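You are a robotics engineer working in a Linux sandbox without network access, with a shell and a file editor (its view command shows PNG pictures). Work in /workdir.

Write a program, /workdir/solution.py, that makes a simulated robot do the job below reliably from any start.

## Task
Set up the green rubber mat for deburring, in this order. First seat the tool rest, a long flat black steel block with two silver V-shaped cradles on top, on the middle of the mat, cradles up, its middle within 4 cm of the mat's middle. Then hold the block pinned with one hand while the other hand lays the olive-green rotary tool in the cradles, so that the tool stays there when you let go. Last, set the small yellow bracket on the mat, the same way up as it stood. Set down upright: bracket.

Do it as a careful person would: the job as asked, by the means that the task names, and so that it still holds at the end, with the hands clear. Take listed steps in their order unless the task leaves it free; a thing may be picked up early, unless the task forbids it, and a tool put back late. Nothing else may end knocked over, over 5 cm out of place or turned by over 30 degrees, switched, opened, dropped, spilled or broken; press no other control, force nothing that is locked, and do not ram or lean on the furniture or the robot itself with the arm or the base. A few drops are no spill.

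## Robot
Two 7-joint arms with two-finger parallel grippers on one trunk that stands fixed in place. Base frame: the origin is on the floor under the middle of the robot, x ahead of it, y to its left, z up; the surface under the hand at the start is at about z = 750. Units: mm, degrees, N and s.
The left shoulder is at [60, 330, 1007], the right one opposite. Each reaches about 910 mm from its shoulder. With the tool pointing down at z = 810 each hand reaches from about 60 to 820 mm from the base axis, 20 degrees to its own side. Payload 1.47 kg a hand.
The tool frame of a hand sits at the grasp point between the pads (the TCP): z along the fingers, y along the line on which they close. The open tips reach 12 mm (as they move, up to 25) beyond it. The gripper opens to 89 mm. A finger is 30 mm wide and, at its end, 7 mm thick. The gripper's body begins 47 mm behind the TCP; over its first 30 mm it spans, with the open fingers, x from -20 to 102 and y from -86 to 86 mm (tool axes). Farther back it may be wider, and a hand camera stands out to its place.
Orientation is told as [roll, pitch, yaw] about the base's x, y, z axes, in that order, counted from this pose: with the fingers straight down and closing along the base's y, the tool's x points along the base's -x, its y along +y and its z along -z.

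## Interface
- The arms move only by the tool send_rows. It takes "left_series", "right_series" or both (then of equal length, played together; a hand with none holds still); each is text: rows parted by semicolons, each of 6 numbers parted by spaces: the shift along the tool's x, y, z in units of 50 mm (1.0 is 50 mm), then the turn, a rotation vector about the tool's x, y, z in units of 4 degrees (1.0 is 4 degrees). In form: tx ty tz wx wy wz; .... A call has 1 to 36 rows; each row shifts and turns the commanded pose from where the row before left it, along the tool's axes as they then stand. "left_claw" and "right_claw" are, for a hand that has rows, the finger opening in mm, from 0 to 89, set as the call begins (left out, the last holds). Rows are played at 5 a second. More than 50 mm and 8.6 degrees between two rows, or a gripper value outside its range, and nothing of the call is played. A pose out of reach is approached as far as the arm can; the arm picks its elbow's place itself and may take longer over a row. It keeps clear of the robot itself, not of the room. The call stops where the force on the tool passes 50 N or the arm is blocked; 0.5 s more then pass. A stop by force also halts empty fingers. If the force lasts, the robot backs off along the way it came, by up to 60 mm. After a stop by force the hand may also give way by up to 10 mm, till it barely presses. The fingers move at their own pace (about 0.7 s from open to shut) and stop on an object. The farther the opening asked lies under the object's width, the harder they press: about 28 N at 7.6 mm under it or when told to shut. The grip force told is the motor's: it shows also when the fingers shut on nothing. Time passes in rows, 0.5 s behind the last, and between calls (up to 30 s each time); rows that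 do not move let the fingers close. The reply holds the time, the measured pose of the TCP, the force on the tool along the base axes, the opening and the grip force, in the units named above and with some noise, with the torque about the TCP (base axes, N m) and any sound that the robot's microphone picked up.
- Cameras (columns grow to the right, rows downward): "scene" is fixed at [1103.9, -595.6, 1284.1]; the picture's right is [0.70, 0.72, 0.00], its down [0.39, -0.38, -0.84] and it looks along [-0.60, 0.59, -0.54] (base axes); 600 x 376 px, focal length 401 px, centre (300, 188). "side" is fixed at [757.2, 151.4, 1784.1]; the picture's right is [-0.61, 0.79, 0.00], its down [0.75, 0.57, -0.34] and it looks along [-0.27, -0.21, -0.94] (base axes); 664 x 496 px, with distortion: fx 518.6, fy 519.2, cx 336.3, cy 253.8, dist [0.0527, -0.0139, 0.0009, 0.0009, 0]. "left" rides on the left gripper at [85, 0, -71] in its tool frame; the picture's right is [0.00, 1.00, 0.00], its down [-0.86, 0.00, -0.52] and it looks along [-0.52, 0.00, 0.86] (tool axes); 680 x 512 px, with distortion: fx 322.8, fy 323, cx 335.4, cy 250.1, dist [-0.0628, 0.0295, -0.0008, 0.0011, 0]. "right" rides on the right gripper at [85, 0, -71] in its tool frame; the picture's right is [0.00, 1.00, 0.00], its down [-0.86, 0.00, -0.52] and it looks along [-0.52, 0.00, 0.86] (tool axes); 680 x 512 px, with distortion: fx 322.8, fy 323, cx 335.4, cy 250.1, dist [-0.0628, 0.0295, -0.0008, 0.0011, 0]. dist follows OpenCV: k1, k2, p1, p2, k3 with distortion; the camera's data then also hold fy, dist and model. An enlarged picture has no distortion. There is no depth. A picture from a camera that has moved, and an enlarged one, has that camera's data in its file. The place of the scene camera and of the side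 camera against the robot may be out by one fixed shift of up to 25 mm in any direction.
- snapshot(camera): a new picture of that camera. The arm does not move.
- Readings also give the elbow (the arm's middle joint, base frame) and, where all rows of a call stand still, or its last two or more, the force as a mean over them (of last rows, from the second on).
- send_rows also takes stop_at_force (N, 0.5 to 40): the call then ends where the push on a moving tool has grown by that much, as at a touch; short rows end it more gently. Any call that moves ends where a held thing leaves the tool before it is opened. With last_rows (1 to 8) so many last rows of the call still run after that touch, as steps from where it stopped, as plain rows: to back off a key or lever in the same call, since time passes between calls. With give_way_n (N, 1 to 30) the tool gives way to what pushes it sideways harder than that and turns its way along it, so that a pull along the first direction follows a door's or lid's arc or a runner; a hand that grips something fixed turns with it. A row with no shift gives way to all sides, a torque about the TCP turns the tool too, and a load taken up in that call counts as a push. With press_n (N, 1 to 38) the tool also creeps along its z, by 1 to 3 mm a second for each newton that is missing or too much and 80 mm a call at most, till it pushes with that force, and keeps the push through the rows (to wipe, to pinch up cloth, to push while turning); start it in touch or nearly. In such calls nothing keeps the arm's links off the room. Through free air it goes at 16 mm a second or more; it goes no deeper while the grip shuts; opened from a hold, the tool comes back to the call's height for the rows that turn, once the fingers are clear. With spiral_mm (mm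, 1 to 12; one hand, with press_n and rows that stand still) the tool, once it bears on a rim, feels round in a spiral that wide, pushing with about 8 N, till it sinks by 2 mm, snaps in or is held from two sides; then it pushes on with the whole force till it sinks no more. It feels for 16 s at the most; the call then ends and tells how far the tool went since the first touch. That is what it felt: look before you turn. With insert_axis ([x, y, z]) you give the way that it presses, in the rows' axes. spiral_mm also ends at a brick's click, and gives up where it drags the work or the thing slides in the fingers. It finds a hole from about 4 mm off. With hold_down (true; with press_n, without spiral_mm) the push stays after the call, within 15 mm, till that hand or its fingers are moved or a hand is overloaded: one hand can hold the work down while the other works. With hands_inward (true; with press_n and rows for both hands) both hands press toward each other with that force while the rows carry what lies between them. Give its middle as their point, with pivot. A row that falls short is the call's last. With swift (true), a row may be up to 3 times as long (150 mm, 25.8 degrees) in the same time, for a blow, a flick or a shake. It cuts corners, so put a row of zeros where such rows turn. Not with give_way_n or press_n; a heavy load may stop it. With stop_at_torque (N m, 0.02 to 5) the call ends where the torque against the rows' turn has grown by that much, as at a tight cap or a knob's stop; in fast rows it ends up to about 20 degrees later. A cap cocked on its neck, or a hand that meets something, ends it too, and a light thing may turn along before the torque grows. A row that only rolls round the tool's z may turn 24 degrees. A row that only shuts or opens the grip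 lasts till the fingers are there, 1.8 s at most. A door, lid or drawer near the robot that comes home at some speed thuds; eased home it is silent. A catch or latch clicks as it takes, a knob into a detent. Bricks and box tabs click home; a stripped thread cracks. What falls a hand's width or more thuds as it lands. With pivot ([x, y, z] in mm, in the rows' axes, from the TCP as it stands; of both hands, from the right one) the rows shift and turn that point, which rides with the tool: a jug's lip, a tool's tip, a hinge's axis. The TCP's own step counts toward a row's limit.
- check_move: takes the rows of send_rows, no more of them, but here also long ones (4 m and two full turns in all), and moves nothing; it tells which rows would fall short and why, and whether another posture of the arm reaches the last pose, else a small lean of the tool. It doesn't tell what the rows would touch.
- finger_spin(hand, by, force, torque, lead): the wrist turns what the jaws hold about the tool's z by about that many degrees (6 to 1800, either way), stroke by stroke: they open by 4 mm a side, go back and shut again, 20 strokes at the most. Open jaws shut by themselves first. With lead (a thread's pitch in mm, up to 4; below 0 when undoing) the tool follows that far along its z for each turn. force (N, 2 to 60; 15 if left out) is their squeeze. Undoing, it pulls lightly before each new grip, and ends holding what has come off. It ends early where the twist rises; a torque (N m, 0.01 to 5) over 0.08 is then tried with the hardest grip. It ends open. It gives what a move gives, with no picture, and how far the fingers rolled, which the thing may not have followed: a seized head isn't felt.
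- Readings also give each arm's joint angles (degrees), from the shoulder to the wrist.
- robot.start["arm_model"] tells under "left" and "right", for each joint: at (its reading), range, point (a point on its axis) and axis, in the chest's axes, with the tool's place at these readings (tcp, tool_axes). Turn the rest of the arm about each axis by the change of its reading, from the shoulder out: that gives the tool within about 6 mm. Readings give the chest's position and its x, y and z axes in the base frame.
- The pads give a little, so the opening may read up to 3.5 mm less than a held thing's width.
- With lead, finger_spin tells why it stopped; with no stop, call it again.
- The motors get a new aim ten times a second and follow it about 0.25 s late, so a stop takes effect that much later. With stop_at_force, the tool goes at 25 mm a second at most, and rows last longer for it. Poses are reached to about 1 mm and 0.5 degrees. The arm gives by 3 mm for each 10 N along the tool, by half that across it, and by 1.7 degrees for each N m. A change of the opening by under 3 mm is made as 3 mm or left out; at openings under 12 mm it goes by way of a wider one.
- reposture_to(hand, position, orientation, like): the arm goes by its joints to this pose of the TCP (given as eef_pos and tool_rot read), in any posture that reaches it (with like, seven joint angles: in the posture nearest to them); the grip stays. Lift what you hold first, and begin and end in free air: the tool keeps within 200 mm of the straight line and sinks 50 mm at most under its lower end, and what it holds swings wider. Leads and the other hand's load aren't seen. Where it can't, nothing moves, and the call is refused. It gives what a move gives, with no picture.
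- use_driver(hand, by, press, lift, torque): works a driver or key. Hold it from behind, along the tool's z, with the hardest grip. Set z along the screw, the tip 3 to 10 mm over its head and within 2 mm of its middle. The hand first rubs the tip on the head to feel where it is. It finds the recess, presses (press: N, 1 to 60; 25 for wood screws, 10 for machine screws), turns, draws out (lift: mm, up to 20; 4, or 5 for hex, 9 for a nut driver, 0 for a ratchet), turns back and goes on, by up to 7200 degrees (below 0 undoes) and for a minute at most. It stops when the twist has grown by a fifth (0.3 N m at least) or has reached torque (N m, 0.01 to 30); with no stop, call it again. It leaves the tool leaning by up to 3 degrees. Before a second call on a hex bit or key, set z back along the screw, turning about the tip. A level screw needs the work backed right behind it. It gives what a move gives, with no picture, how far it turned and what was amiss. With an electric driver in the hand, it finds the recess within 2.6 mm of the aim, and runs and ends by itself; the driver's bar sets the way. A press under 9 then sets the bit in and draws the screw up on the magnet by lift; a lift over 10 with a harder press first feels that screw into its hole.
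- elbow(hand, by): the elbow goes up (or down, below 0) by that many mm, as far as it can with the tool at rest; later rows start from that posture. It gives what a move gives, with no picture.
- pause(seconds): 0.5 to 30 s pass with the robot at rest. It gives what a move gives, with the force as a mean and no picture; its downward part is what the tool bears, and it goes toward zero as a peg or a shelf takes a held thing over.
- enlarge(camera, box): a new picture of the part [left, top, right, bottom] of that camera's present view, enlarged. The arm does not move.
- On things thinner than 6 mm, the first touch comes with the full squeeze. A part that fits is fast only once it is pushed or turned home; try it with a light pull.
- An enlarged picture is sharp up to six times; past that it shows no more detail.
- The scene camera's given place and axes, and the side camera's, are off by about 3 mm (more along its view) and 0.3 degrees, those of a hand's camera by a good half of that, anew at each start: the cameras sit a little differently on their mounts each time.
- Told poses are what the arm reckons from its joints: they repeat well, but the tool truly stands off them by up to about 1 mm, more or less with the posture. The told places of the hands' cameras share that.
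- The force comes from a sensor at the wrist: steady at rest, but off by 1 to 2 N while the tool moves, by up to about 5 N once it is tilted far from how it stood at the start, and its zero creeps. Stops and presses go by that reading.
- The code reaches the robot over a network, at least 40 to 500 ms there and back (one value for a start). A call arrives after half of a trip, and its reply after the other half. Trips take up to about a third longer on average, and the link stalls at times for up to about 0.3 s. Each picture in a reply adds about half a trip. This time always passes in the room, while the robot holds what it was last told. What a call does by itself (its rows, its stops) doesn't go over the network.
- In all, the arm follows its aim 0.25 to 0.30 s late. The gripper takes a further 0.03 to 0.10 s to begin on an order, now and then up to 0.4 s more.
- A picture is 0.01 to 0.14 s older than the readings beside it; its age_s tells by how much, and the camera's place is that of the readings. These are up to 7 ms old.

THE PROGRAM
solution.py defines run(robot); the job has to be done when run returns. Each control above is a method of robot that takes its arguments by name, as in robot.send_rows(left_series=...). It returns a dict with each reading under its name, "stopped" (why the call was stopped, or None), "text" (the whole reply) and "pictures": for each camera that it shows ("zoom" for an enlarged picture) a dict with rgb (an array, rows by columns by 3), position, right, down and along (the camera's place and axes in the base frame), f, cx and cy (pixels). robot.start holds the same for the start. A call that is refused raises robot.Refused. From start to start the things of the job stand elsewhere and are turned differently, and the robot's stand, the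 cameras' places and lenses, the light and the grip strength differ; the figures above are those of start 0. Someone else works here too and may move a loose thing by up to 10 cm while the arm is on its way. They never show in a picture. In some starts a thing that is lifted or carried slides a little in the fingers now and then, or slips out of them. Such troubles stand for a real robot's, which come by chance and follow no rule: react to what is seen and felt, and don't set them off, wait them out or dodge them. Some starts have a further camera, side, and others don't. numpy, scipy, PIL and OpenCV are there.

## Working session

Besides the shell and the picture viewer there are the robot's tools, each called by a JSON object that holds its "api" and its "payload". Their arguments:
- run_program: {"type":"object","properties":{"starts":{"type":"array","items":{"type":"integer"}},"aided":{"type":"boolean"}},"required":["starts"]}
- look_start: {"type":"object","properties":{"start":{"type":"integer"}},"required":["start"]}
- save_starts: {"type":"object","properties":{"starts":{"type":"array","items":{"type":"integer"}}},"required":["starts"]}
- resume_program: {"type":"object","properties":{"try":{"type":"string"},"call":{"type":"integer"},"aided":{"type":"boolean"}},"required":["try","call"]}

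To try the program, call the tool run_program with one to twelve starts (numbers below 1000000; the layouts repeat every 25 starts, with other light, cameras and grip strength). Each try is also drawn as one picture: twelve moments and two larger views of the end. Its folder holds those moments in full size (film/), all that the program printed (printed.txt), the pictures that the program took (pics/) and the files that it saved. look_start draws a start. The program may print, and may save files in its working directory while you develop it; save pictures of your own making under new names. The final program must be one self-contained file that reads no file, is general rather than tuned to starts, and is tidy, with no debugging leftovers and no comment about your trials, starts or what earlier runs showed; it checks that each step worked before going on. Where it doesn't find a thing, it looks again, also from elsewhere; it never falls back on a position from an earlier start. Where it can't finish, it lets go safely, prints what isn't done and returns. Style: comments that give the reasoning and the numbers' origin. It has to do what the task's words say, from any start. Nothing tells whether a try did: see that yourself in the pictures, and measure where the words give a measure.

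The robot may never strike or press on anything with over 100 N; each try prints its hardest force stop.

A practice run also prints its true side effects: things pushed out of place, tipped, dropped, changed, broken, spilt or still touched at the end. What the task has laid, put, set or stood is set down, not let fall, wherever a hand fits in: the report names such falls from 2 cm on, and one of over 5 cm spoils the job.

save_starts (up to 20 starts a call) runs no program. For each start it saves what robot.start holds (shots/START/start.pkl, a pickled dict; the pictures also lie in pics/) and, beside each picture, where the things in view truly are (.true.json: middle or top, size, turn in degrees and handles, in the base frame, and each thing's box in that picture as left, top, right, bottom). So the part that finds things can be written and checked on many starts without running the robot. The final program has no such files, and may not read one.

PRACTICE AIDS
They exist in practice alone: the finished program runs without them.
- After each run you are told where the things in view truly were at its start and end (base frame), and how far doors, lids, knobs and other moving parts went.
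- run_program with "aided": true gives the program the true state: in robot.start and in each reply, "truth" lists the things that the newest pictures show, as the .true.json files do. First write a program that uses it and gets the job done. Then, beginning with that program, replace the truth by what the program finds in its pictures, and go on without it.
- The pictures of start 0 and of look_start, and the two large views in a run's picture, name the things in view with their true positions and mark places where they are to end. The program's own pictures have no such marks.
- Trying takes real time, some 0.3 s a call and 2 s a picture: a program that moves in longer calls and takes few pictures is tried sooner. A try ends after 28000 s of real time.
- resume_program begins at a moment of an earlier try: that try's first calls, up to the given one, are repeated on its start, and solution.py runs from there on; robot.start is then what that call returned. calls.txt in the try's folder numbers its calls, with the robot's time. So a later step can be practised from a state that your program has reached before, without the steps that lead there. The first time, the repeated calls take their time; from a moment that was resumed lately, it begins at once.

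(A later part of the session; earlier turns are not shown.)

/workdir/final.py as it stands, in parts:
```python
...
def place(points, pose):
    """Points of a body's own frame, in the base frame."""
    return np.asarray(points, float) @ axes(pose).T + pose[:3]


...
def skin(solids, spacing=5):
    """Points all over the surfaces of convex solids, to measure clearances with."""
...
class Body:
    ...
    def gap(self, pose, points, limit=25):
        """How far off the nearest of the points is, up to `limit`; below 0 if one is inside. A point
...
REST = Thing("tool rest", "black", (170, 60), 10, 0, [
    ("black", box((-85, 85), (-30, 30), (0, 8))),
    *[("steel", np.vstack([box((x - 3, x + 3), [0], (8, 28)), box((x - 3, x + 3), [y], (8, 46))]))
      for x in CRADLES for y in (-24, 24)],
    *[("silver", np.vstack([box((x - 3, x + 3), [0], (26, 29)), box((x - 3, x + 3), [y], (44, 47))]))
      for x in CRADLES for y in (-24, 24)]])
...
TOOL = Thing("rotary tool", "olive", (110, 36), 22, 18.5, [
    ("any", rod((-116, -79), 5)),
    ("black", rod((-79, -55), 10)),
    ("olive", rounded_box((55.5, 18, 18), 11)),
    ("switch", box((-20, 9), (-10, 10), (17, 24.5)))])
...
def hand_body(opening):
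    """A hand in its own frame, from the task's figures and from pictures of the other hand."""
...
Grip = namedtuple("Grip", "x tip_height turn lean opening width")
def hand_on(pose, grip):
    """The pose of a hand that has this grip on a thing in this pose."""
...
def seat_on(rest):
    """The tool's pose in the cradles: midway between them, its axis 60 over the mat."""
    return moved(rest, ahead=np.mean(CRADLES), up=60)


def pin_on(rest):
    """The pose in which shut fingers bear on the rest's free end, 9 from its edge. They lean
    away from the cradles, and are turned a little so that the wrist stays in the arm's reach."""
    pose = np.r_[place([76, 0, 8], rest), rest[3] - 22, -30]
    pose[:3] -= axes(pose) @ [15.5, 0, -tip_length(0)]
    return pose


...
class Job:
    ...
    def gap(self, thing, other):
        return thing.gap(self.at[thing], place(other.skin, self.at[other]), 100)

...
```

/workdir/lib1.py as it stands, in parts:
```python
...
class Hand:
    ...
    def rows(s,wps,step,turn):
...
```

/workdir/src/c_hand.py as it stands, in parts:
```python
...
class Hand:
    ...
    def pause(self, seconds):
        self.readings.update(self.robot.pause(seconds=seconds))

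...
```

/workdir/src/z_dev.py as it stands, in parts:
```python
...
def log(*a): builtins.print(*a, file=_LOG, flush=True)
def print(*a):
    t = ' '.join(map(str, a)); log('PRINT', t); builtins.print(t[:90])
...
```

```bash
cd /workdir && cat > lg.sh <<'E'
#!/bin/sh
# compact log: lg.sh run_dir [first_line last_line]
sed -E 's/ E \[[^]]*\]//; s/ J \[[^]]*\]//; s/ rows[0-9]+//; s/ +/ /g; s/\[ /[/g; s/ \]/]/g; s/ t=-1.0//; s/ truetilt/ tt/; s/'"'"'//g; s/ [0-9.]+s$//' /workdir/runs/$1/log.txt | sed -n "${2:-1},${3:-999}p" | cut -c1-${4:-170}
E
sh lg.sh 014_start6 24 150
```

```text
 #14 R t=27.2 [337.5 -212.9 771.5] [0. 0.4 -108.2] F [-0.7 -0.1 0.3] w 60.1 20.5 
 #15 R t=28.3 [337.2 -212. 787.9] [0.3 0.4 -108.2] F [0.1 0.3 -5.6] w 60.1 21.0 
 #16 R t=32.8 [597. -130.5 788.4] [0.1 -0.1 111.9] F [-0.1 -0.1 -5.4] w 60.1 20.7 
 #17 R t=34.4 [597.3 -130.4 773.5] [0. 0. 112.] F [-0.3 -0.1 -5.] w 60.1 21.2 TOUCH
 #18 R t=35.6 [597.5 -130.3 773.6] [0. 0. 112.] F [0. 0.2 -0.1] w 79.6 0.0 
 #19 R t=36.9 [596.8 -130.3 831.4] [0. 0. 112.] F [0.1 0. -0.3] w 79.6 0.0 
 #20 pic3 right
 SEE tool rest [597.3 -131.7 752. 292.2 0.] err [0.4 -0.9 0. 0.2] tt 0.0 {in sight: 1.0, black: 0.82, steel: 0.57, silver: 0.22, ring: 0.96}
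LAY_TOOL
 CHOOSE None
 #21 R t=41.4 [316.9 -328. 1031.4] [0. 0. 112.] F [-0.1 0.1 -0.1] w 79.6 0.1 
SHIFT_TOOL
 #22 L t=43.8 [371.6 -9. 837.3] [-0.1 15.3 -1.2] F [-0.2 0.3 0.] w 55.9 0.0 
 #23 pic4 left
 SEE rotary tool [369.6 -9.9 768.5 -0.2 0.] err [0.6 0.1 -0.5 -0.2] tt 1.0 {in sight: 1.0, black: 0.86, olive: 0.81, switch: 0.68, ring: 0.99}
 TAKE rotary tool (-3, -16, 180, 15, 56, 36)
 #24 L t=45.4 [371.2 -10. 837.8] [0.3 14.6 0.1] F [0. 0.4 0.3] w 55.9 0.1 
 #25 L t=48.4 [370.6 -9.4 780.] [-0.2 14.7 -0.1] F [0.1 -0.1 0.6] w 55.9 0.0 
 #26 L t=49.9 [370.7 -10.4 780.2] [-0.1 14.7 -0.1] F [0.2 -0.2 0.4] w 35.9 20.8 
 #27 L t=50.9 [370.6 -9.7 795.7] [-0.1 14.7 -0.1] F [-0.3 0.3 -2.2] w 35.9 20.5 
 #28 L t=58.9 [463.8 -19.8 798.1] [0.2 15. -96.9] F [-0.4 0. -2.2] w 35.9 20.7 
 #29 L t=59.7 [465.9 -20. 797.8] [0.1 15. -89.9] F [0. 0.1 -2.8] w 35.9 20.6 
 #30 L t=61.2 [466.3 -19.9 784.2] [0.1 14.9 -90.] F [-0.3 0.3 -2.2] w 35.9 20.7 TOUCH
 #31 L t=62.2 [466.4 -20.1 784.5] [0.1 14.9 -90.] F [-0.3 0. 0.4] w 55.6 0.0 
 #32 L t=63.5 [465.8 -20.6 842.2] [0.1 14.9 -90.] F [-0.1 0.3 0.1] w 55.6 0.1 
 #33 pic5 left
 SEE rotary tool [466.5 -18.5 770.5 269.7 0.] err [0.5 -0.5 0.5 -0.3] tt 0.0 {in sight: 1.0, black: 0.78, olive: 0.83, switch: 0.68, ring: 0.94}
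LAY_TOOL
PIN
 #34 R t=67.5 [625.4 -234.9 858.5] [-0.1 -30. 90.4] F [-1.3 0.4 0.8] w 0.0 16.5 
 #35 R t=68.7 [625.9 -202. 800.8] [0.1 -30. 90.] F [-1.1 0.6 0.5] w 0.0 17.6 
 #36 R t=70.2 [626.1 -202.1 788.4] [0. -30. 89.9] F [-1.2 0.5 0.8] w 0.0 17.1 TOUCH
 #37 R t=71.8 [626.2 -201.9 788.3] [0. -30. 90.] F [-7. -0.4 11.9] w 0.0 15.4 
OVERVIEW
 #38 L t=75.9 [406.1 0.4 1010.3] [0.2 30.1 145.1] F [0.1 0.4 0.3] w 88.4 0.1 
 #39 pic6 left
 SEE mat [597. -129.5 750. -0. 0.] err [2. -1.5 0. -0.] tt 0.0 {in sight: 0.68, teal: 0.82, ring: 1.0}
 #40 L t=78.1 [316.7 199.9 1030.2] [-0.1 0.2 145.] F [0.1 0.3 0.5] w 88.4 0.1 
 #41 REPOSTURE left 81.8 [28.2, -38.2, -1.2, 139.8, -0.5, 78.3, -7.7] None
 #42 L t=84.6 [578.3 -82.2 876.3] [-0.2 29.8 112.1] F [-0.1 0.1 0.1] w 88.4 0.1 
 #43 pic7 left
 SEE tool rest [599.1 -130.8 752. 292.5 0.] err [0.2 1. 0. 0.5] tt 0.0 {in sight: 0.92, black: 0.83, steel: 0.91, silver: 0.64, ring: 0.96}
LAY_TOOL
 #44 L t=87.2 [465.8 -7.5 841.7] [-0.3 30.2 89.5] F [0. 0.3 0.6] w 59.5 0.1 
 #45 pic8 left
 SEE rotary tool [467.9 -19.9 770.5 269.8 0.] err [1.9 -0.1 0.5 -0.2] tt 0.0 {in sight: 0.97, black: 0.73, olive: 0.61, switch: 0.77, ring: 0.96}
 TAKE rotary tool (-3, -16, 0, 30, 60, 36)
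 #46 L t=88.9 [468.5 -9.9 840.] [0.2 29.7 90.1] F [0.1 0.5 -0.1] w 59.5 0.0 
 #47 L t=91.8 [468.7 -10.2 783.3] [0.1 29.8 90.1] F [-0.1 -0.1 0.4] w 59.5 0.0 
 #48 L t=93.3 [468.7 -9.9 784.] [0.3 29.8 90.2] F [-0.1 0. 0.4] w 35.9 20.6 
 #49 L t=94.3 [468. -10.3 799.4] [-0.3 29.8 89.8] F [0.3 -0.1 -2.] w 35.9 21.1 
 #50 L t=97.0 [497.1 -152.6 798.9] [-0.1 29.9 112.8] F [0. 0.1 -1.9] w 35.9 20.4 
 #51 L t=98.6 [494.7 -156.4 799.7] [-0.1 29.9 112.3] F [0.3 0.6 -2.] w 35.9 21.2 
 #52 pic9 left
 SEE rotary tool [499.6 -164.1 778.9 -67.7 -0.8] err [0.1 0.5 -4.1 0.3] tt 1.0 (slide, array([-1.5, 1.6, -8.2, -0.8]))
 #53 L t=101.2 [591.1 -115.6 853.8] [0.3 30.2 112.5] F [0.1 -0.1 -2.] w 35.9 21.1 
 #54 pic10 left
 SEE rotary tool [595.9 -123.7 831.3 -67.5 2.3] err [1.2 1.4 -2.7 0.5] tt 4.0 (slide, array([-1.2, 1.3, -10. , 2.3]))
 #55 L t=103.5 [591.6 -114.2 833.] [0.1 30.1 112.5] F [0.8 0.2 -1.6] w 35.9 20.9 TOUCH
 #56 L t=104.5 [591.5 -115.2 833.7] [0.1 30.1 112.4] F [0.4 0.2 1.2] w 55.6 0.4 
 #57 L t=105.7 [590.8 -115.2 891.5] [0.1 30.1 112.5] F [0.3 -0.1 0.4] w 55.6 0.1 
 #58 pic11 left
 SEE rotary tool [600.9 -123.5 806. 293.1 2.4] err [3.4 3.2 2. 3.1] tt 50.0 {in sight: 0.95, black: 0.6, olive: 0.68, switch: -0.45, ring: 0.46}
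 #59 R t=109.5 [626.5 -241.4 850.9] [0.2 -30. 89.9] F [-1.2 0.7 0.6] w 0.0 17.0 
 #60 R t=110.4 [627.6 -241.8 858.] [0.2 -30. 90.4] F [-1.2 0.5 0.5] w 0.0 17.0 
 #61 R t=112.8 [316.8 -329. 1028.9] [-0.5 -0.1 90.3] F [-0.2 -0.1 -0.3] w 0.0 17.1 
 #62 pic12 left
 SEE rotary tool [600.3 -120.3 798.5 293.7 -2.3] err [0.2 3.6 -5.5 3.7] tt 50.0 {in sight: 0.98, black: 0.57, olive: 0.67, switch: -0.41, ring: 0.42}
LAY_TOOL
PIN
 #63 R t=117.5 [626.9 -234.9 858.6] [0.4 -30. 90.4] F [-1.1 0.5 0.7] w 0.0 17.5 
 #64 R t=118.7 [627.9 -199.5 799.5] [0.2 -30. 90.1] F [-1.2 0.4 1.] w 0.0 16.8 
 #65 R t=120.2 [628.4 -199. 788.4] [0.2 -29.9 90.1] F [-1.2 0.4 0.9] w 0.0 17.0 TOUCH
 #66 R t=121.8 [628.4 -199.2 788.3] [0. -30.2 90.4] F [-7. 0.4 13.1] w 0.0 15.2 
OVERVIEW
 #67 L t=123.8 [406.7 0.8 1009.8] [-0.3 30.2 144.6] F [0.5 -0.2 0.5] w 88.4 0.0 
 #68 pic13 left
 SEE mat [597.9 -130. 750. -0.1 0.] err [1.9 -2. 0. -0.1] tt 0.0 {in sight: 0.68, teal: 0.91, ring: 1.0}
 #69 L t=126.2 [578.6 -82. 876.2] [0.4 30.2 112.9] F [0. 0.4 0.3] w 88.4 0.0 
 #70 pic14 left
 SEE tool rest None {in sight: 0.26, black: 0.12, steel: -0.41, silver: -0.56, ring: 0.9}
 #71 R t=129.7 [628.3 -238.6 851.] [0.1 -30. 90.3] F [-1.4 0.6 0.8] w 0.0 16.4 
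 #72 R t=130.5 [629.1 -239.8 858.5] [0. -30. 90.2] F [-1. 0.7 0.5] w 0.0 16.8 
 #73 R t=132.9 [318. -330.9 1028.6] [-0.5 -0.3 90.3] F [-0.1 0.2 -0.2] w 0.0 16.9 
PRINT Setback: the tool rest is not where it was pinned
 #74 pic15 right
 SEE tool rest [599.7 -126.8 752. 292.3 0.] err [-3.7 2.2 0. 0.3] tt 0.0 {in sight: 0.62, black: 0.76, steel: -0.47, silver: 0.0, ring: 0.99}
LAY_TOOL
PIN
 #75 R t=136.4 [628.3 -231. 856.7] [0.8 -29.7 89.9] F [-0.9 0.3 1.3] w 0.0 17.5 
 #76 R t=137.7 [628.5 -195.6 801.] [-0.4 -30.2 90.4] F [-0.9 0.1 0.9] w 0.0 16.6 
 #77 R t=139.3 [628.3 -195.1 788.4] [-0.2 -30.2 90.5] F [-1.1 0.4 1.3] w 0.0 17.1 TOUCH
 #78 R t=140.9 [628.4 -195.1 788.3] [-0.2 -30.3 90.5] F [-6.7 -0.6 11.7] w 0.0 14.9 
OVERVIEW
 #79 L t=143.0 [407.8 -0. 1010.6] [0. 30. 145.] F [0. 0.2 0.6] w 88.4 0.0 
 #80 pic16 left
 SEE mat [598.5 -129.5 750. -0.1 0.] err [1.5 -1.5 0. -0.1] tt 0.0 {in sight: 0.68, teal: 0.91, ring: 1.0}
 #81 L t=145.4 [580.3 -78.6 875.5] [-0.2 30. 112.2] F [0.2 0.6 0.1] w 88.4 0.1 
 #82 pic17 left
 SEE tool rest None {in sight: 0.26, black: 0.16, steel: -0.71, silver: -0.58, ring: 0.92}
 #83 R t=148.1 [628.5 -235. 851.6] [0. -30.3 90.4] F [-1.1 0.4 0.7] w 0.0 17.7 
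 #84 R t=149.1 [629.5 -234.9 858.9] [0. -30.3 90.9] F [-1.1 0.8 0.6] w 0.0 17.0 
 #85 R t=151.5 [319. -328.4 1030.9] [-0.2 0.1 91.] F [0.4 0.5 0.1] w 0.0 16.8 
PRINT Setback: the tool rest is not where it was pinned
 #86 pic18 right
 SEE tool rest [600.5 -127.1 752. 292.2 0.] err [-3.4 1.9 0. 0.2] tt 0.0 {in sight: 0.61, black: 0.76, steel: -0.46, silver: 0.0, ring: 0.99}
LAY_TOOL
PIN
 #87 R t=156.3 [629.1 -233.2 858.] [0.7 -29.9 89.6] F [-1. 0.3 0.6] w 0.0 17.2 
 #88 R t=157.9 [629.4 -230.4 856.9] [0.1 -29.8 90.3] F [-1.1 0.4 0.8] w 0.0 17.4 
 #89 R t=159.1 [628.3 -196.1 800.9] [-0.5 -30.3 90.7] F [-0.9 0.4 0.7] w 0.0 17.0 
 #90 R t=160.6 [629.5 -196. 788.5] [0. -30.3 90.4] F [-1.4 0.3 1.6] w 0.0 16.9 TOUCH
 #91 R t=162.2 [629.6 -196. 788.4] [0. -30.3 90.5] F [-6.7 -0.5 12.1] w 0.0 15.0 
OVERVIEW
 #92 L t=164.8 [408.8 0.8 1010.] [-0.1 30. 145.] F [0.3 0.2 0.4] w 88.4 0.1 
 #93 pic19 left
 SEE mat [598.4 -129.3 750. -0. 0.] err [1.4 -1.3 0. -0.] tt 0.0 {in sight: 0.68, teal: 0.91, ring: 1.0}
 #94 L t=167.9 [580. -79.8 877.1] [0.2 30.2 112.3] F [0.1 0.1 0.5] w 88.4 0.1 
 #95 pic20 left
 SEE rotary tool [600.3 -119.5 802.1 292.9 1.4] err [1. 2.1 -1.9 1.9] tt 50.0 {in sight: 0.94, black: 0.66, olive: 0.74, switch: -0.52, ring: 0.45}
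 SEE tool rest None {in sight: 0.24, black: 0.08, steel: -0.39, silver: -0.56, ring: 0.9}
 #96 R t=171.3 [628.9 -235.4 851.5] [0. -30.3 90.4] F [-1.1 0.5 0.6] w 0.0 16.5 
 #97 R t=172.1 [630.8 -236.5 859.] [0. -30.3 90.4] F [-1. 0.5 0.6] w 0.0 17.4 
 #98 R t=174.7 [319.4 -330.4 1030.9] [-0.2 -0.1 90.4] F [0.3 0. 0.3] w 0.0 17.2 
PRINT Setback: the tool rest is not where it was pinned
 #99 pic21 right
 SEE tool rest [601.8 -127. 752. 292. 0.] err [-3.1 3.2 0. -0.] tt 0.0 {in sight: 0.65, black: 0.75, steel: -0.14, silver: 0.0, ring: 0.99}
```

```bash
cd /workdir && cat > solution.py <<'E'
import numpy as np
def run(robot):
    def show(tag):
        r=robot.snapshot(camera='left')
        t={q['name']:q for q in r['truth']}
        print(tag,[(n[-6:],t[n]['centre'],t[n].get('yaw'),t[n].get('tilt')) for n in ('rotary tool','rotary tool power switch','grinding stone','iron rest') if n in t])
    show('touch')
    r=robot.pause(seconds=1); print(r['left_wrist_force'],r['left_wrist_torque'],r['left_eef_pos'])
    for w in (39,44,56):
        r=robot.send_rows(left_series="0 0 0 0 0 0",left_claw=w); print(r['left_wrist_force'],r['left_grip_width'])
        show(w)
    robot.pause(seconds=5); show('later')
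E
```

```text
(no output)
```

{"api": "resume_program", "payload": {"try": "014_start6", "call": 55, "aided": true}}

```text
start 6: the program crashed; ended at 104 s after 1 calls; force stops 0; side effects: iron rest is still touched; rotary is still touched; picture: runs/015_start6/film.png
truly, at the start (base frame, mm): iron rest middle [335.0, -210.0, 774.0], turned -18.0 degrees; green craft mat middle [595.0, -128.0, 751.0], turned -90.0 degrees; rotary tool middle [358.0, -10.0, 769.0], turned -90.0 degrees; iron rest top [335.0, -210.0, 778.0], turned -18.0 degrees; rough bracket middle [551.0, 219.0, 771.0], turned -1.0 degrees; filament tube middle [606.0, -544.0, 1097.0]; feeder tube middle [755.0, -485.0, 1129.0]; rotary tool power switch middle [364.0, -10.0, 793.0], turned to -7.0 degrees (shut -7.0, open 7.0); computer mouse middle [415.0, -478.0, 765.0], turned -96.0 degrees; grinding stone middle [264.0, -10.0, 767.0], turned to 0.0 degrees (shut 0.0, open 360.0); orange test lead middle [794.0, -410.0, 753.0]; desk printer print head middle [587.0, -704.0, 924.0], slid to 0.0 (shut 0.0, open 140.0); desk printer gantry middle [641.0, -704.0, 896.0], slid to -0.0 (shut 0.0, open 240.0); laptop lid middle [440.0, 470.0, 774.0], turned to -0.0 degrees (shut 0.0, open 115.0); usb stick middle [650.0, 430.0, 803.0], turned -90.0 degrees; green organiser box right clip middle [941.0, -265.0, 831.0], turned to 0.0 degrees (shut 0.0, open 80.0)
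truly, at the end (base frame, mm): iron rest middle [599.0, -131.0, 776.0], turned -158.0 degrees; green craft mat middle [596.0, -128.0, 751.0], turned -90.0 degrees; rotary tool middle [591.0, -112.0, 813.0], turned -157.0 degrees; iron rest top [599.0, -131.0, 780.0], turned -158.0 degrees; rough bracket middle [551.0, 219.0, 771.0], turned -1.0 degrees; rotary tool power switch middle [593.0, -117.0, 837.0], turned to -7.0 degrees (shut -7.0, open 7.0); grinding stone middle [555.0, -25.0, 808.0], turned to -0.0 degrees (shut 0.0, open 360.0); orange test lead middle [794.0, -410.0, 753.0]; green organiser box left clip middle [941.0, -149.0, 831.0], turned to 0.0 degrees (shut 0.0, open 80.0); green organiser box right clip middle [941.0, -265.0, 831.0], turned to 0.0 degrees (shut 0.0, open 80.0); computer mouse middle [415.0, -478.0, 765.0], turned -96.0 degrees; blue spring clamp middle [971.0, -31.0, 813.0], turned -90.0 degrees; green organiser box middle [1010.0, -207.0, 822.0], turned -90.0 degrees; green organiser box lid middle [1011.0, -207.0, 842.0], turned to -0.0 degrees (shut 0.0, open 110.0); blue spring clamp jaw middle [985.0, -30.0, 813.0], turned to -0.0 degrees (shut 0.0, open 38.0); usb cable middle [795.0, 225.0, 753.0]
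truly, parts that move: rotary tool power switch turns from -7 (shut) to 7 (open) degrees: -7 at the start, -7 to -7 on the way, -7 at the end; grinding stone turns from 0 (shut) to 360 (open) degrees: 0 at the start, 0 to 0 on the way, -0 at the end; desk printer print head slides from 0 (shut) to 140 (open) mm: 0 at the start, 0 to 0 on the way, 0 at the end; desk printer gantry slides from 0 (shut) to 240 (open) mm: -0 at the start, -0 to -0 on the way, -0 at the end; laptop lid turns from 0 (shut) to 115 (open) degrees: -0 at the start, -0 to -0 on the way, -0 at the end; green organiser box right clip turns from 0 (shut) to 80 (open) degrees: 0 at the start, 0 to 0 on the way, 0 at the end; green organiser box left clip turns from 0 (shut) to 80 (open) degrees: 0 at the start, 0 to 0 on the way, 0 at the end; blue spring clamp jaw turns from 0 (shut) to 38 (open) degrees: -0 at the start, -0 to -0 on the way, -0 at the end
Traceback (most recent call last):
  File "solution.py", line 7, in run
    show('touch')
    ~~~~^^^^^^^^^
  File "solution.py", line 6, in show
    print(tag,[(n[-6:],t[n]['centre'],t[n].get('yaw'),t[n].get('tilt')) for n in ('rotary tool','rotary tool power switch','grinding stone','iron rest') if n in t])
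                       ~~~~^^^^^^^^^^
KeyError: 'centre'
```

```bash
cd /workdir && sed -i "s/t={q\['name'\]:q for q in r\['truth'\]}/t={q['name']:q for q in r['truth'] if 'centre' in q}/" solution.py && cat solution.py | head -7
```

```text
import numpy as np
def run(robot):
    def show(tag):
        r=robot.snapshot(camera='left')
        t={q['name']:q for q in r['truth'] if 'centre' in q}
        print(tag,[(n[-6:],t[n]['centre'],t[n].get('yaw'),t[n].get('tilt')) for n in ('rotary tool','rotary tool power switch','grinding stone','iron rest') if n in t])
    show('touch')
```

{"api": "resume_program", "payload": {"try": "014_start6", "call": 55, "aided": true}}

```text
start 6: the program ran to its end; ended at 115 s after 10 calls; force stops 0; side effects: iron rest is still touched; picture: runs/016_start6/film.png
truly, at the start (base frame, mm): iron rest middle [335.0, -210.0, 774.0], turned -18.0 degrees; green craft mat middle [595.0, -128.0, 751.0], turned -90.0 degrees; rotary tool middle [358.0, -10.0, 769.0], turned -90.0 degrees; iron rest top [335.0, -210.0, 778.0], turned -18.0 degrees; rough bracket middle [551.0, 219.0, 771.0], turned -1.0 degrees; filament tube middle [606.0, -544.0, 1097.0]; feeder tube middle [755.0, -485.0, 1129.0]; rotary tool power switch middle [364.0, -10.0, 793.0], turned to -7.0 degrees (shut -7.0, open 7.0); computer mouse middle [415.0, -478.0, 765.0], turned -96.0 degrees; grinding stone middle [264.0, -10.0, 767.0], turned to 0.0 degrees (shut 0.0, open 360.0); orange test lead middle [794.0, -410.0, 753.0]; desk printer print head middle [587.0, -704.0, 924.0], slid to 0.0 (shut 0.0, open 140.0); desk printer gantry middle [641.0, -704.0, 896.0], slid to -0.0 (shut 0.0, open 240.0); laptop lid middle [440.0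, 470.0, 774.0], turned to -0.0 degrees (shut 0.0, open 115.0); usb stick middle [650.0, 430.0, 803.0], turned -90.0 degrees; green organiser box right clip middle [941.0, -265.0, 831.0], turned to 0.0 degrees (shut 0.0, open 80.0)
truly, at the end (base frame, mm): iron rest middle [599.0, -131.0, 776.0], turned -158.0 degrees; green craft mat middle [596.0, -128.0, 751.0], turned -90.0 degrees; rotary tool middle [592.0, -113.0, 812.0], turned -158.0 degrees; iron rest top [599.0, -131.0, 780.0], turned -158.0 degrees; rough bracket middle [551.0, 219.0, 771.0], turned -1.0 degrees; rotary tool power switch middle [595.0, -118.0, 835.0], turned to -7.0 degrees (shut -7.0, open 7.0); grinding stone middle [556.0, -26.0, 809.0], turned to -0.0 degrees (shut 0.0, open 360.0); orange test lead middle [794.0, -410.0, 753.0]; green organiser box left clip middle [941.0, -149.0, 831.0], turned to 0.0 degrees (shut 0.0, open 80.0); green organiser box right clip middle [941.0, -265.0, 831.0], turned to 0.0 degrees (shut 0.0, open 80.0); computer mouse middle [415.0, -478.0, 765.0], turned -96.0 degrees; blue spring clamp middle [971.0, -31.0, 813.0], turned -90.0 degrees; green organiser box middle [1010.0, -207.0, 822.0], turned -90.0 degrees; green organiser box lid middle [1011.0, -207.0, 842.0], turned to -0.0 degrees (shut 0.0, open 110.0); blue spring clamp jaw middle [985.0, -30.0, 813.0], turned to -0.0 degrees (shut 0.0, open 38.0); grey spring clamp middle [1004.0, -56.0, 813.0], turned -75.0 degrees
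truly, parts that move: rotary tool power switch turns from -7 (shut) to 7 (open) degrees: -7 at the start, -7 to -7 on the way, -7 at the end; grinding stone turns from 0 (shut) to 360 (open) degrees: 0 at the start, 0 to 0 on the way, -0 at the end; desk printer print head slides from 0 (shut) to 140 (open) mm: 0 at the start, 0 to 0 on the way, 0 at the end; desk printer gantry slides from 0 (shut) to 240 (open) mm: -0 at the start, -0 to -0 on the way, -0 at the end; laptop lid turns from 0 (shut) to 115 (open) degrees: -0 at the start, -0 to -0 on the way, -0 at the end; green organiser box right clip turns from 0 (shut) to 80 (open) degrees: 0 at the start, 0 to 0 on the way, 0 at the end; green organiser box left clip turns from 0 (shut) to 80 (open) degrees: 0 at the start, 0 to 0 on the way, 0 at the end; green organiser box lid turns from 0 (shut) to 110 (open) degrees: -0 at the start, -0 to -0 on the way, -0 at the end
touch [('y tool', [591.0, -112.0, 813.0], -157.0, 3), ('switch', [593.0, -117.0, 837.0], None, None), (' stone', [555.0, -25.0, 808.0], None, None), ('n rest', [599.0, -131.0, 776.0], -158.0, 0)]
[0.8, -0.1, -1.7] [0.1, 0.06, -0.02] [591.5, -114.8, 833.4]
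[-0.1, 0.2, 0.2] 38.5
39 [('y tool', [591.0, -113.0, 812.0], -158.0, 2), ('switch', [594.0, -118.0, 835.0], None, None), (' stone', [556.0, -26.0, 809.0], None, None), ('n rest', [599.0, -131.0, 776.0], -158.0, 0)]
[0.0, 0.1, 0.3] 43.7
44 [('y tool', [591.0, -113.0, 812.0], -158.0, 2), ('switch', [594.0, -118.0, 835.0], None, None), (' stone', [556.0, -26.0, 809.0], None, None), ('n rest', [599.0, -131.0, 776.0], -158.0, 0)]
[-0.1, 0.0, 0.6] 55.6
56 [('y tool', [591.0, -113.0, 812.0], -158.0, 2), ('switch', [594.0, -118.0, 835.0], None, None), (' stone', [556.0, -26.0, 809.0], None, None), ('n rest', [599.0, -131.0, 776.0], -158.0, 0)]
later [('y tool', [592.0, -113.0, 812.0], -158.0, 2), ('switch', [595.0, -118.0, 835.0], None, None), (' stone', [556.0, -26.0, 809.0], None, None), ('n rest', [599.0, -131.0, 776.0], -158.0, 0)]
```

```bash
cd /workdir && cat > solution.py <<'E'
import numpy as np
def run(robot):
    def show(tag):
        r=robot.snapshot(camera='left')
        t={q['name']:q for q in r['truth'] if 'centre' in q}
        print(tag,[(t[n]['centre'],t[n].get('tilt')) for n in ('rotary tool','rotary tool power switch') if n in t])
    r=robot.send_rows(left_series="0 0 0 0 0 0",left_claw=56); print(r['left_wrist_force'],r['left_grip_width'])
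    show('open')
    for i in range(3):
        r=robot.pause(seconds=.5); print(r['left_wrist_force']); show('later')
E
```

```text
(no output)
```

{"api": "resume_program", "payload": {"try": "014_start6", "call": 55, "aided": true}}

```text
start 6: the program ran to its end; ended at 109 s after 8 calls; force stops 0; side effects: iron rest is still touched; rotary power is still touched; picture: runs/017_start6/film.png
truly, at the start (base frame, mm): iron rest middle [335.0, -210.0, 774.0], turned -18.0 degrees; green craft mat middle [595.0, -128.0, 751.0], turned -90.0 degrees; rotary tool middle [358.0, -10.0, 769.0], turned -90.0 degrees; iron rest top [335.0, -210.0, 778.0], turned -18.0 degrees; rough bracket middle [551.0, 219.0, 771.0], turned -1.0 degrees; filament tube middle [606.0, -544.0, 1097.0]; feeder tube middle [755.0, -485.0, 1129.0]; rotary tool power switch middle [364.0, -10.0, 793.0], turned to -7.0 degrees (shut -7.0, open 7.0); computer mouse middle [415.0, -478.0, 765.0], turned -96.0 degrees; grinding stone middle [264.0, -10.0, 767.0], turned to 0.0 degrees (shut 0.0, open 360.0); orange test lead middle [794.0, -410.0, 753.0]; desk printer print head middle [587.0, -704.0, 924.0], slid to 0.0 (shut 0.0, open 140.0); desk printer gantry middle [641.0, -704.0, 896.0], slid to -0.0 (shut 0.0, open 240.0); laptop lid middle [440.0, 470.0, 774.0], turned to -0.0 degrees (shut 0.0, open 115.0); usb stick middle [650.0, 430.0, 803.0], turned -90.0 degrees; green organiser box right clip middle [941.0, -265.0, 831.0], turned to 0.0 degrees (shut 0.0, open 80.0)
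truly, at the end (base frame, mm): iron rest middle [599.0, -131.0, 776.0], turned -158.0 degrees; green craft mat middle [596.0, -128.0, 751.0], turned -90.0 degrees; rotary tool middle [593.0, -111.0, 804.0], turned -159.0 degrees; iron rest top [599.0, -131.0, 780.0], turned -158.0 degrees; rough bracket middle [551.0, 219.0, 771.0], turned -1.0 degrees; rotary tool power switch middle [612.0, -110.0, 819.0], turned to -7.0 degrees (shut -7.0, open 7.0); grinding stone middle [558.0, -24.0, 802.0], turned to 0.4 degrees (shut 0.0, open 360.0); orange test lead middle [794.0, -410.0, 753.0]; green organiser box left clip middle [941.0, -149.0, 831.0], turned to 0.0 degrees (shut 0.0, open 80.0); green organiser box right clip middle [941.0, -265.0, 831.0], turned to 0.0 degrees (shut 0.0, open 80.0); computer mouse middle [415.0, -478.0, 765.0], turned -96.0 degrees; blue spring clamp middle [971.0, -31.0, 813.0], turned -90.0 degrees; green organiser box middle [1010.0, -207.0, 822.0], turned -90.0 degrees; green organiser box lid middle [1011.0, -207.0, 842.0], turned to -0.0 degrees (shut 0.0, open 110.0); blue spring clamp jaw middle [985.0, -30.0, 813.0], turned to -0.0 degrees (shut 0.0, open 38.0); usb cable middle [795.0, 225.0, 753.0]
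truly, parts that move: rotary tool power switch turns from -7 (shut) to 7 (open) degrees: -7 at the start, -7 to -6.9 on the way, -7 at the end; grinding stone turns from 0 (shut) to 360 (open) degrees: 0 at the start, 0 to 0.4 on the way, 0.4 at the end; desk printer print head slides from 0 (shut) to 140 (open) mm: 0 at the start, 0 to 0 on the way, 0 at the end; desk printer gantry slides from 0 (shut) to 240 (open) mm: -0 at the start, -0 to -0 on the way, -0 at the end; laptop lid turns from 0 (shut) to 115 (open) degrees: -0 at the start, -0 to -0 on the way, -0 at the end; green organiser box right clip turns from 0 (shut) to 80 (open) degrees: 0 at the start, 0 to 0 on the way, 0 at the end; green organiser box left clip turns from 0 (shut) to 80 (open) degrees: 0 at the start, 0 to 0 on the way, 0 at the end; green organiser box lid turns from 0 (shut) to 110 (open) degrees: -0 at the start, -0 to -0 on the way, -0 at the end
[0.3, 0.3, 1.2] 55.6
open [([593.0, -111.0, 804.0], 49), ([612.0, -110.0, 819.0], None)]
[0.1, 0.4, 1.0]
later [([593.0, -111.0, 804.0], 49), ([612.0, -110.0, 819.0], None)]
[-0.1, 0.3, 1.0]
later [([593.0, -111.0, 804.0], 49), ([612.0, -110.0, 819.0], None)]
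[0.1, 0.2, 1.0]
later [([593.0, -111.0, 804.0], 49), ([612.0, -110.0, 819.0], None)]
```

```bash
cd /workdir && sh lg.sh 014_start24 14 200 200 | grep -vE "pic[0-9]+ (left|right)$" | sed -E 's/ F \[[^]]* ([^] ]*)\]/ Fz\1/; s/the commanded pose.*//; s/\{in sight/{s/' | sed -n '1,150p' | cut -c1-150 | grep -E "SEE|PRINT|^[A-Z]|TAKE|TOUCH|left the" 
```

```text
SEAT_REST
 SEE tool rest [413.7 -325.3 750. 94.5 0.] err [12.1 4.5 0. 0.5] tt 0.0 {s: 1.0, black: 0.93, steel: 0.84, silver: 0.53, ring: 0.99}
 SEE tool rest [425.6 -367.6 750. 94.8 0.] err [0.5 1.3 0. -0.2] tt 0.0 {s: 1.0, black: 0.94, steel: 0.84, silver: 0.58, ring: 0.91}
 SEE tool rest [426.2 -368.7 750. 94.6 0.] err [-0.6 0.9 0. -0.4] tt 0.0 {s: 1.0, black: 0.94, steel: 0.89, silver: 0.64, ring: 0.98}
 TAKE tool rest (0, 0.3, 0, 0, 80, 60)
 #16 R t=33.2 [427.1 -369. 766.3] [-0.1 0. -85.4] Fz0.7 w 76.8 0.0 TOUCH
 #21 R t=40.8 [515.2 -305.7 788.4] [0.1 -0.4 -139.] Fz-0.4 w 0.0 19.3 stopped in row 8 (right hand): the held thing left the tool; 
PRINT Setback: stopped in row 8 (right hand): the held thing left the tool; 
 SEE tool rest [504. -317. 752. 44.3 0.] err [-1.5 1.4 0. 0.3] tt 1.0 {s: 0.6, black: 0.86, steel: 0.01, silver: 0.81, ring: 0.96}
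SEAT_REST
 SEE tool rest [503.5 -317. 750. 44.4 0.] err [-1.8 1.7 -2. 0.4] tt 1.0 {s: 1.0, black: 0.88, steel: 0.35, silver: 0.66, ring: 0.95}
 TAKE tool rest (0, 0.3, 0, 0, 80, 60)
 #30 R t=58.8 [503.2 -318. 766.7] [0.1 0.2 -135.3] Fz1.8 w 80.0 0.5 TOUCH
 #34 R t=65.4 [655.7 -206.3 790.2] [0. 0. 134.8] Fz0.3 w 0.0 22.4 stopped in row 13 (right hand): the held thing left the tool; 
PRINT Setback: stopped in row 13 (right hand): the held thing left the tool; 
 SEE tool rest [637. -219.9 752. -34.3 0.] err [-0.4 2.3 0. -1.3] tt 0.0 {s: 0.82, black: 0.61, steel: 0.47, silver: 0.7, ring: 1.0}
SEAT_REST
 SEE tool rest [635.9 -221. 752. 327.6 0.] err [-0.6 0.8 0. 0.6] tt 0.0 {s: 1.0, black: 0.62, steel: 0.3, silver: 0.69, ring: 1.0}
 TAKE tool rest (0, 0.3, 0, 0, 80, 60)
 #43 R t=81.7 [635. -220.6 766.8] [0.1 0.2 147.5] Fz0.7 w 80.0 1.1 TOUCH
 #48 R t=89.0 [693.1 -178.9 773.3] [0. 0. 111.8] Fz-4.6 w 60.0 27.3 TOUCH
 SEE tool rest [695.2 -179. 752. -68. 0.] err [0.4 1.1 0. 0.] tt 0.0 {s: 1.0, black: 0.79, steel: 0.51, silver: 0.45, ring: 0.98}
LAY_TOOL
SHIFT_TOOL
 SEE rotary tool [471.1 -58.6 768.5 -0.1 0.] err [2.1 1.4 -0.5 -0.1] tt 1.0 {s: 1.0, black: 0.93, olive: 0.65, switch: 0.84, ring: 0.99}
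 TAKE rotary tool (-3, -16, 0, 15, 56, 36)
 #60 L t=110.3 [558.1 -63.5 785.] [0.2 15.2 140.] Fz-2.4 w 36.0 27.6 TOUCH
 #61 L t=111.3 [557.9 -63.9 784.7] [0.2 15.2 140.] Fz-2.3 w 36.0 27.8 TOUCH
 SEE rotary tool [565.2 -67.9 770.5 -39.8 0.] err [2.6 1.2 0.5 0.2] tt 0.0 {s: 1.0, black: 0.86, olive: 0.62, switch: 0.81, ring: 0.95}
LAY_TOOL
PIN
 #67 R t=120.8 [724. -248.5 787.7] [-0.1 -30.3 90.1] Fz0.5 w 0.0 20.5 TOUCH
OVERVIEW
 SEE mat [697.9 -178.1 750. -0.1 0.] err [2.9 -0.1 0. -0.1] tt 0.0 {s: 0.68, teal: 0.84, ring: 1.0}
 SEE tool rest [695.4 -178.8 752. 291.8 0.] err [0.3 1.4 0. -0.2] tt 0.0 {s: 0.92, black: 0.91, steel: 0.9, silver: 0.77, ring: 1.0}
LAY_TOOL
 SEE rotary tool [565.9 -67.5 770.5 319.9 0.] err [2.2 1.3 0.5 -0.1] tt 0.0 {s: 0.97, black: 0.86, olive: 0.82, switch: 0.86, ring: 0.93}
 TAKE rotary tool (-3, -16, 0, 30, 60, 36)
PRINT Setback: the rotary tool has slid too far in the fingers
 #82 L t=143.2 [591.4 -200. 799.8] [-0.3 30. 112.1] Fz1.9 w 36.0 27.8 TOUCH
 #83 L t=144.4 [592. -200.5 799.8] [-0.3 30. 112.1] Fz0.5 w 36.0 28.3 TOUCH
 SEE rotary tool [590.1 -191.4 770.5 -68.1 0.] err [1.8 1.4 0.5 -0.1] tt 0.0 {s: 0.95, black: 0.81, olive: 0.7, switch: 0.85, ring: 0.95}
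LAY_TOOL
 SEE rotary tool [590.5 -191.5 770.5 -68. 0.] err [2.1 1.7 0.5 -0.] tt 0.0 {s: 0.97, black: 0.78, olive: 0.75, switch: 0.89, ring: 0.98}
 TAKE rotary tool (-3, -16, 0, 30, 60, 36)
 SEE rotary tool [596.5 -209.7 785.4 -68.2 -0.5] err [1.9 0.7 -0.6 -0.2] tt 0.0 (slide, array([-0.5, -0. , -1.1, -0.5]))
 SEE rotary tool [694.1 -170.6 831.9 -68.4 2.] err [2.1 1.3 0.9 -0.4] tt 2.0 (slide, array([-0.4, 1.4, -2.9, 2.]))
 #99 L t=163.3 [688.2 -162.6 829.1] [-0.1 29.7 111.5] Fz-0.9 w 36.0 28.6 TOUCH
 SEE rotary tool [693.4 -171.6 812.3 291.4 0.3] err [1.7 0.7 0.3 -0.6] tt 1.0 {s: 0.94, black: 0.71, olive: 0.77, switch: 0.88, ring: 1.0}
 SEE rotary tool [692.6 -171.6 811.2 291.5 0.7] err [1.5 -0. -0.8 -0.5] tt 1.0 {s: 0.97, black: 0.74, olive: 0.77, switch: 0.85, ring: 1.0}
SET_BRACKET
 SEE bracket [463. 40.2 750. 324.9 0.] err [1.5 1.3 0. 0.9] tt 0.0 {s: 1.0, yellow: 0.81, ring: 0.99}
 TAKE bracket (-6, 2, 0, 0, 50, 30)
 #113 L t=183.2 [575.1 23.7 794.] [0.5 -0.1 144.5] Fz0. w 0.0 21.3 stopped in row 5 (left hand): the held thing left the tool; 
PRINT Setback: stopped in row 5 (left hand): the held thing left the tool; 
 SEE bracket [545.1 30. 752. -36.6 0.] err [1.1 2.1 0. -0.6] tt 0.0 {s: 0.46, yellow: 0.83, ring: 1.0}
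SET_BRACKET
 SEE bracket [544.7 29.3 752. 323.5 0.] err [1.2 1.3 0. -0.5] tt 0.0 {s: 1.0, yellow: 0.84, ring: 1.0}
 TAKE bracket (-6, 2, 0, 0, 50, 30)
 #124 L t=197.9 [575.6 23.4 779.8] [0. 0.1 143.2] Fz1. w 30.1 28.2 TOUCH
 SEE bracket [582.3 20.9 752. 322.8 0.] err [1.9 1.3 0. -0.2] tt 0.0 {s: 1.0, yellow: 0.83, ring: 0.99}
OVERVIEW
 SEE mat [698.3 -179.3 750. -0.2 0.] err [2.3 -1.3 0. -0.2] tt 0.0 {s: 0.63, teal: 0.99, ring: 1.0}
PRINT Done: the rest is seated, the tool lies in its cradles and the bracket stands on the mat.
```

```bash
cd /workdir && grep -h "SEE rotary" runs/01[14]*/log.txt | grep -oE "'switch': [-0-9.]+" | awk '{print $2}' | sort -n | tr '\n' ' '; echo; grep -c REPOSTURE runs/014*/log.txt; grep -h "None" runs/014*/log.txt | cut -c1-140 | sort | uniq -c | sort -rn | head; grep -hE "^  #" runs/014*/log.txt | grep -E "\] [a-z]" | grep -vE "left the tool" | sed -E 's/.*J \[[^]]*\]//' | cut -c1-120 | sort | uniq -c | sort -rn | head
```

```text
-0.52 -0.45 -0.41 0.39 0.4 0.42 0.45 0.47 0.47 0.47 0.49 0.49 0.52 0.52 0.68 0.68 0.73 0.73 0.74 0.74 0.74 0.74 0.75 0.75 0.76 0.76 0.77 0.77 0.78 0.79 0.79 0.81 0.81 0.81 0.81 0.82 0.82 0.83 0.83 0.83 0.83 0.84 0.84 0.84 0.84 0.85 0.85 0.85 0.85 0.85 0.85 0.85 0.85 0.86 0.86 0.87 0.87 0.87 0.88 0.88 0.88 0.89 0.89 0.89 0.89 0.89 0.91 0.92 0.92 
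runs/014_start24/log.txt:2
runs/014_start3/log.txt:2
runs/014_start36/log.txt:1
runs/014_start39/log.txt:2
runs/014_start5/log.txt:0
runs/014_start6/log.txt:2
runs/014_start8/log.txt:1
runs/014_start9/log.txt:0
      8    CHOOSE None 0.1s
      2    CHOOSE None 0.0s
      1   #46 REPOSTURE right 88.4 [13.1, -21.0, 2.5, 127.4, 0.9, 73.4, 83.1] None
      1   #44 REPOSTURE left 99.8 [31.2, -38.5, -3.7, 139.9, -2.2, 78.5, -38.9] None
      1   #41 REPOSTURE left 81.8 [28.2, -38.2, -1.2, 139.8, -0.5, 78.3, -7.7] None
      1   #4 REPOSTURE left 9.9 [-5.7, -45.4, 1.2, 143.8, 0.9, 81.5, 89.0] None
      1   #4 REPOSTURE left 7.8 [16.0, -23.8, -10.1, 129.4, -3.8, 74.2, -86.4] None
      1   #39 REPOSTURE left 79.2 [22.5, -42.3, -4.1, 142.0, -2.5, 80.5, -15.4] None
      1   #26 REPOSTURE right 51.3 [7.3, -24.8, -12.8, 130.0, -5.4, 74.0, -43.8] None
      1   #2 REPOSTURE right 5.6 [-0.8, -45.4, 0.5, 143.7, 0.3, 81.6, -90.3] None
    486  
     58  TOUCH
```

```bash
cd /workdir && python3 - <<'E'
from final import *
rest=np.array([600,0,752,-68,0.])
pin=pin_on(rest); seat=seat_on(rest)
P=place(hand_body(0).skin,pin)
for x,tips in ((-3,-16),(-42,-7)):
  for lean in (15,20,25,30,40):
    for slide in (0,10):
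        g=Grip(x+slide,tips,0,lean,60,36); h=hand_on(seat,g)
        print(x,lean,slide,[round(hand_body(o).gap(h,P,60),1) for o in (36,64)],[round(hand_body(o).gap(h,place(REST.skin,rest),60),1) for o in (36,64)], round(hand_body(36).gap(h,place(skin([TOOL.solids[3]]),seat),60),1))
E
```

```text
-3 15 0 [np.float64(4.3), np.float64(4.3)] [np.float64(22.5), np.float64(23.7)] 8.0
-3 15 10 [np.float64(-1.6), np.float64(-1.6)] [np.float64(16.2), np.float64(20.8)] 8.0
-3 20 0 [np.float64(15.8), np.float64(15.8)] [np.float64(22.8), np.float64(24.0)] 8.0
-3 20 10 [np.float64(6.9), np.float64(6.9)] [np.float64(17.1), np.float64(22.0)] 8.0
-3 25 0 [np.float64(27.7), np.float64(27.7)] [np.float64(23.0), np.float64(24.1)] 8.0
-3 25 10 [np.float64(18.9), np.float64(18.9)] [np.float64(18.4), np.float64(23.5)] 7.6
-3 30 0 [np.float64(39.8), np.float64(39.8)] [np.float64(22.9), np.float64(24.0)] 8.0
-3 30 10 [np.float64(31.2), np.float64(31.2)] [np.float64(19.6), np.float64(24.7)] 7.6
-3 40 0 [np.float64(53.9), np.float64(55.0)] [np.float64(22.0), np.float64(23.3)] 8.0
-3 40 10 [np.float64(45.5), np.float64(45.3)] [np.float64(23.3), np.float64(28.2)] 7.6
-42 15 0 [np.float64(42.0), np.float64(42.0)] [np.float64(9.1), np.float64(15.6)] 11.8
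-42 15 10 [np.float64(33.2), np.float64(33.2)] [np.float64(7.0), np.float64(13.4)] 8.0
-42 20 0 [np.float64(54.2), np.float64(54.2)] [np.float64(9.3), np.float64(15.7)] 11.8
-42 20 10 [np.float64(45.3), np.float64(45.3)] [np.float64(7.2), np.float64(13.6)] 8.0
-42 25 0 [np.float64(60.0), np.float64(60.0)] [np.float64(9.2), np.float64(15.6)] 11.6
-42 25 10 [np.float64(57.1), np.float64(57.1)] [np.float64(7.2), np.float64(13.5)] 8.0
-42 30 0 [np.float64(60.0), np.float64(60.0)] [np.float64(8.8), np.float64(15.3)] 11.2
-42 30 10 [np.float64(60.0), np.float64(60.0)] [np.float64(7.0), np.float64(13.4)] 8.0
-42 40 0 [np.float64(60.0), np.float64(60.0)] [np.float64(7.4), np.float64(13.7)] 9.9
-42 40 10 [np.float64(60.0), np.float64(60.0)] [np.float64(7.1), np.float64(12.9)] 8.0
```

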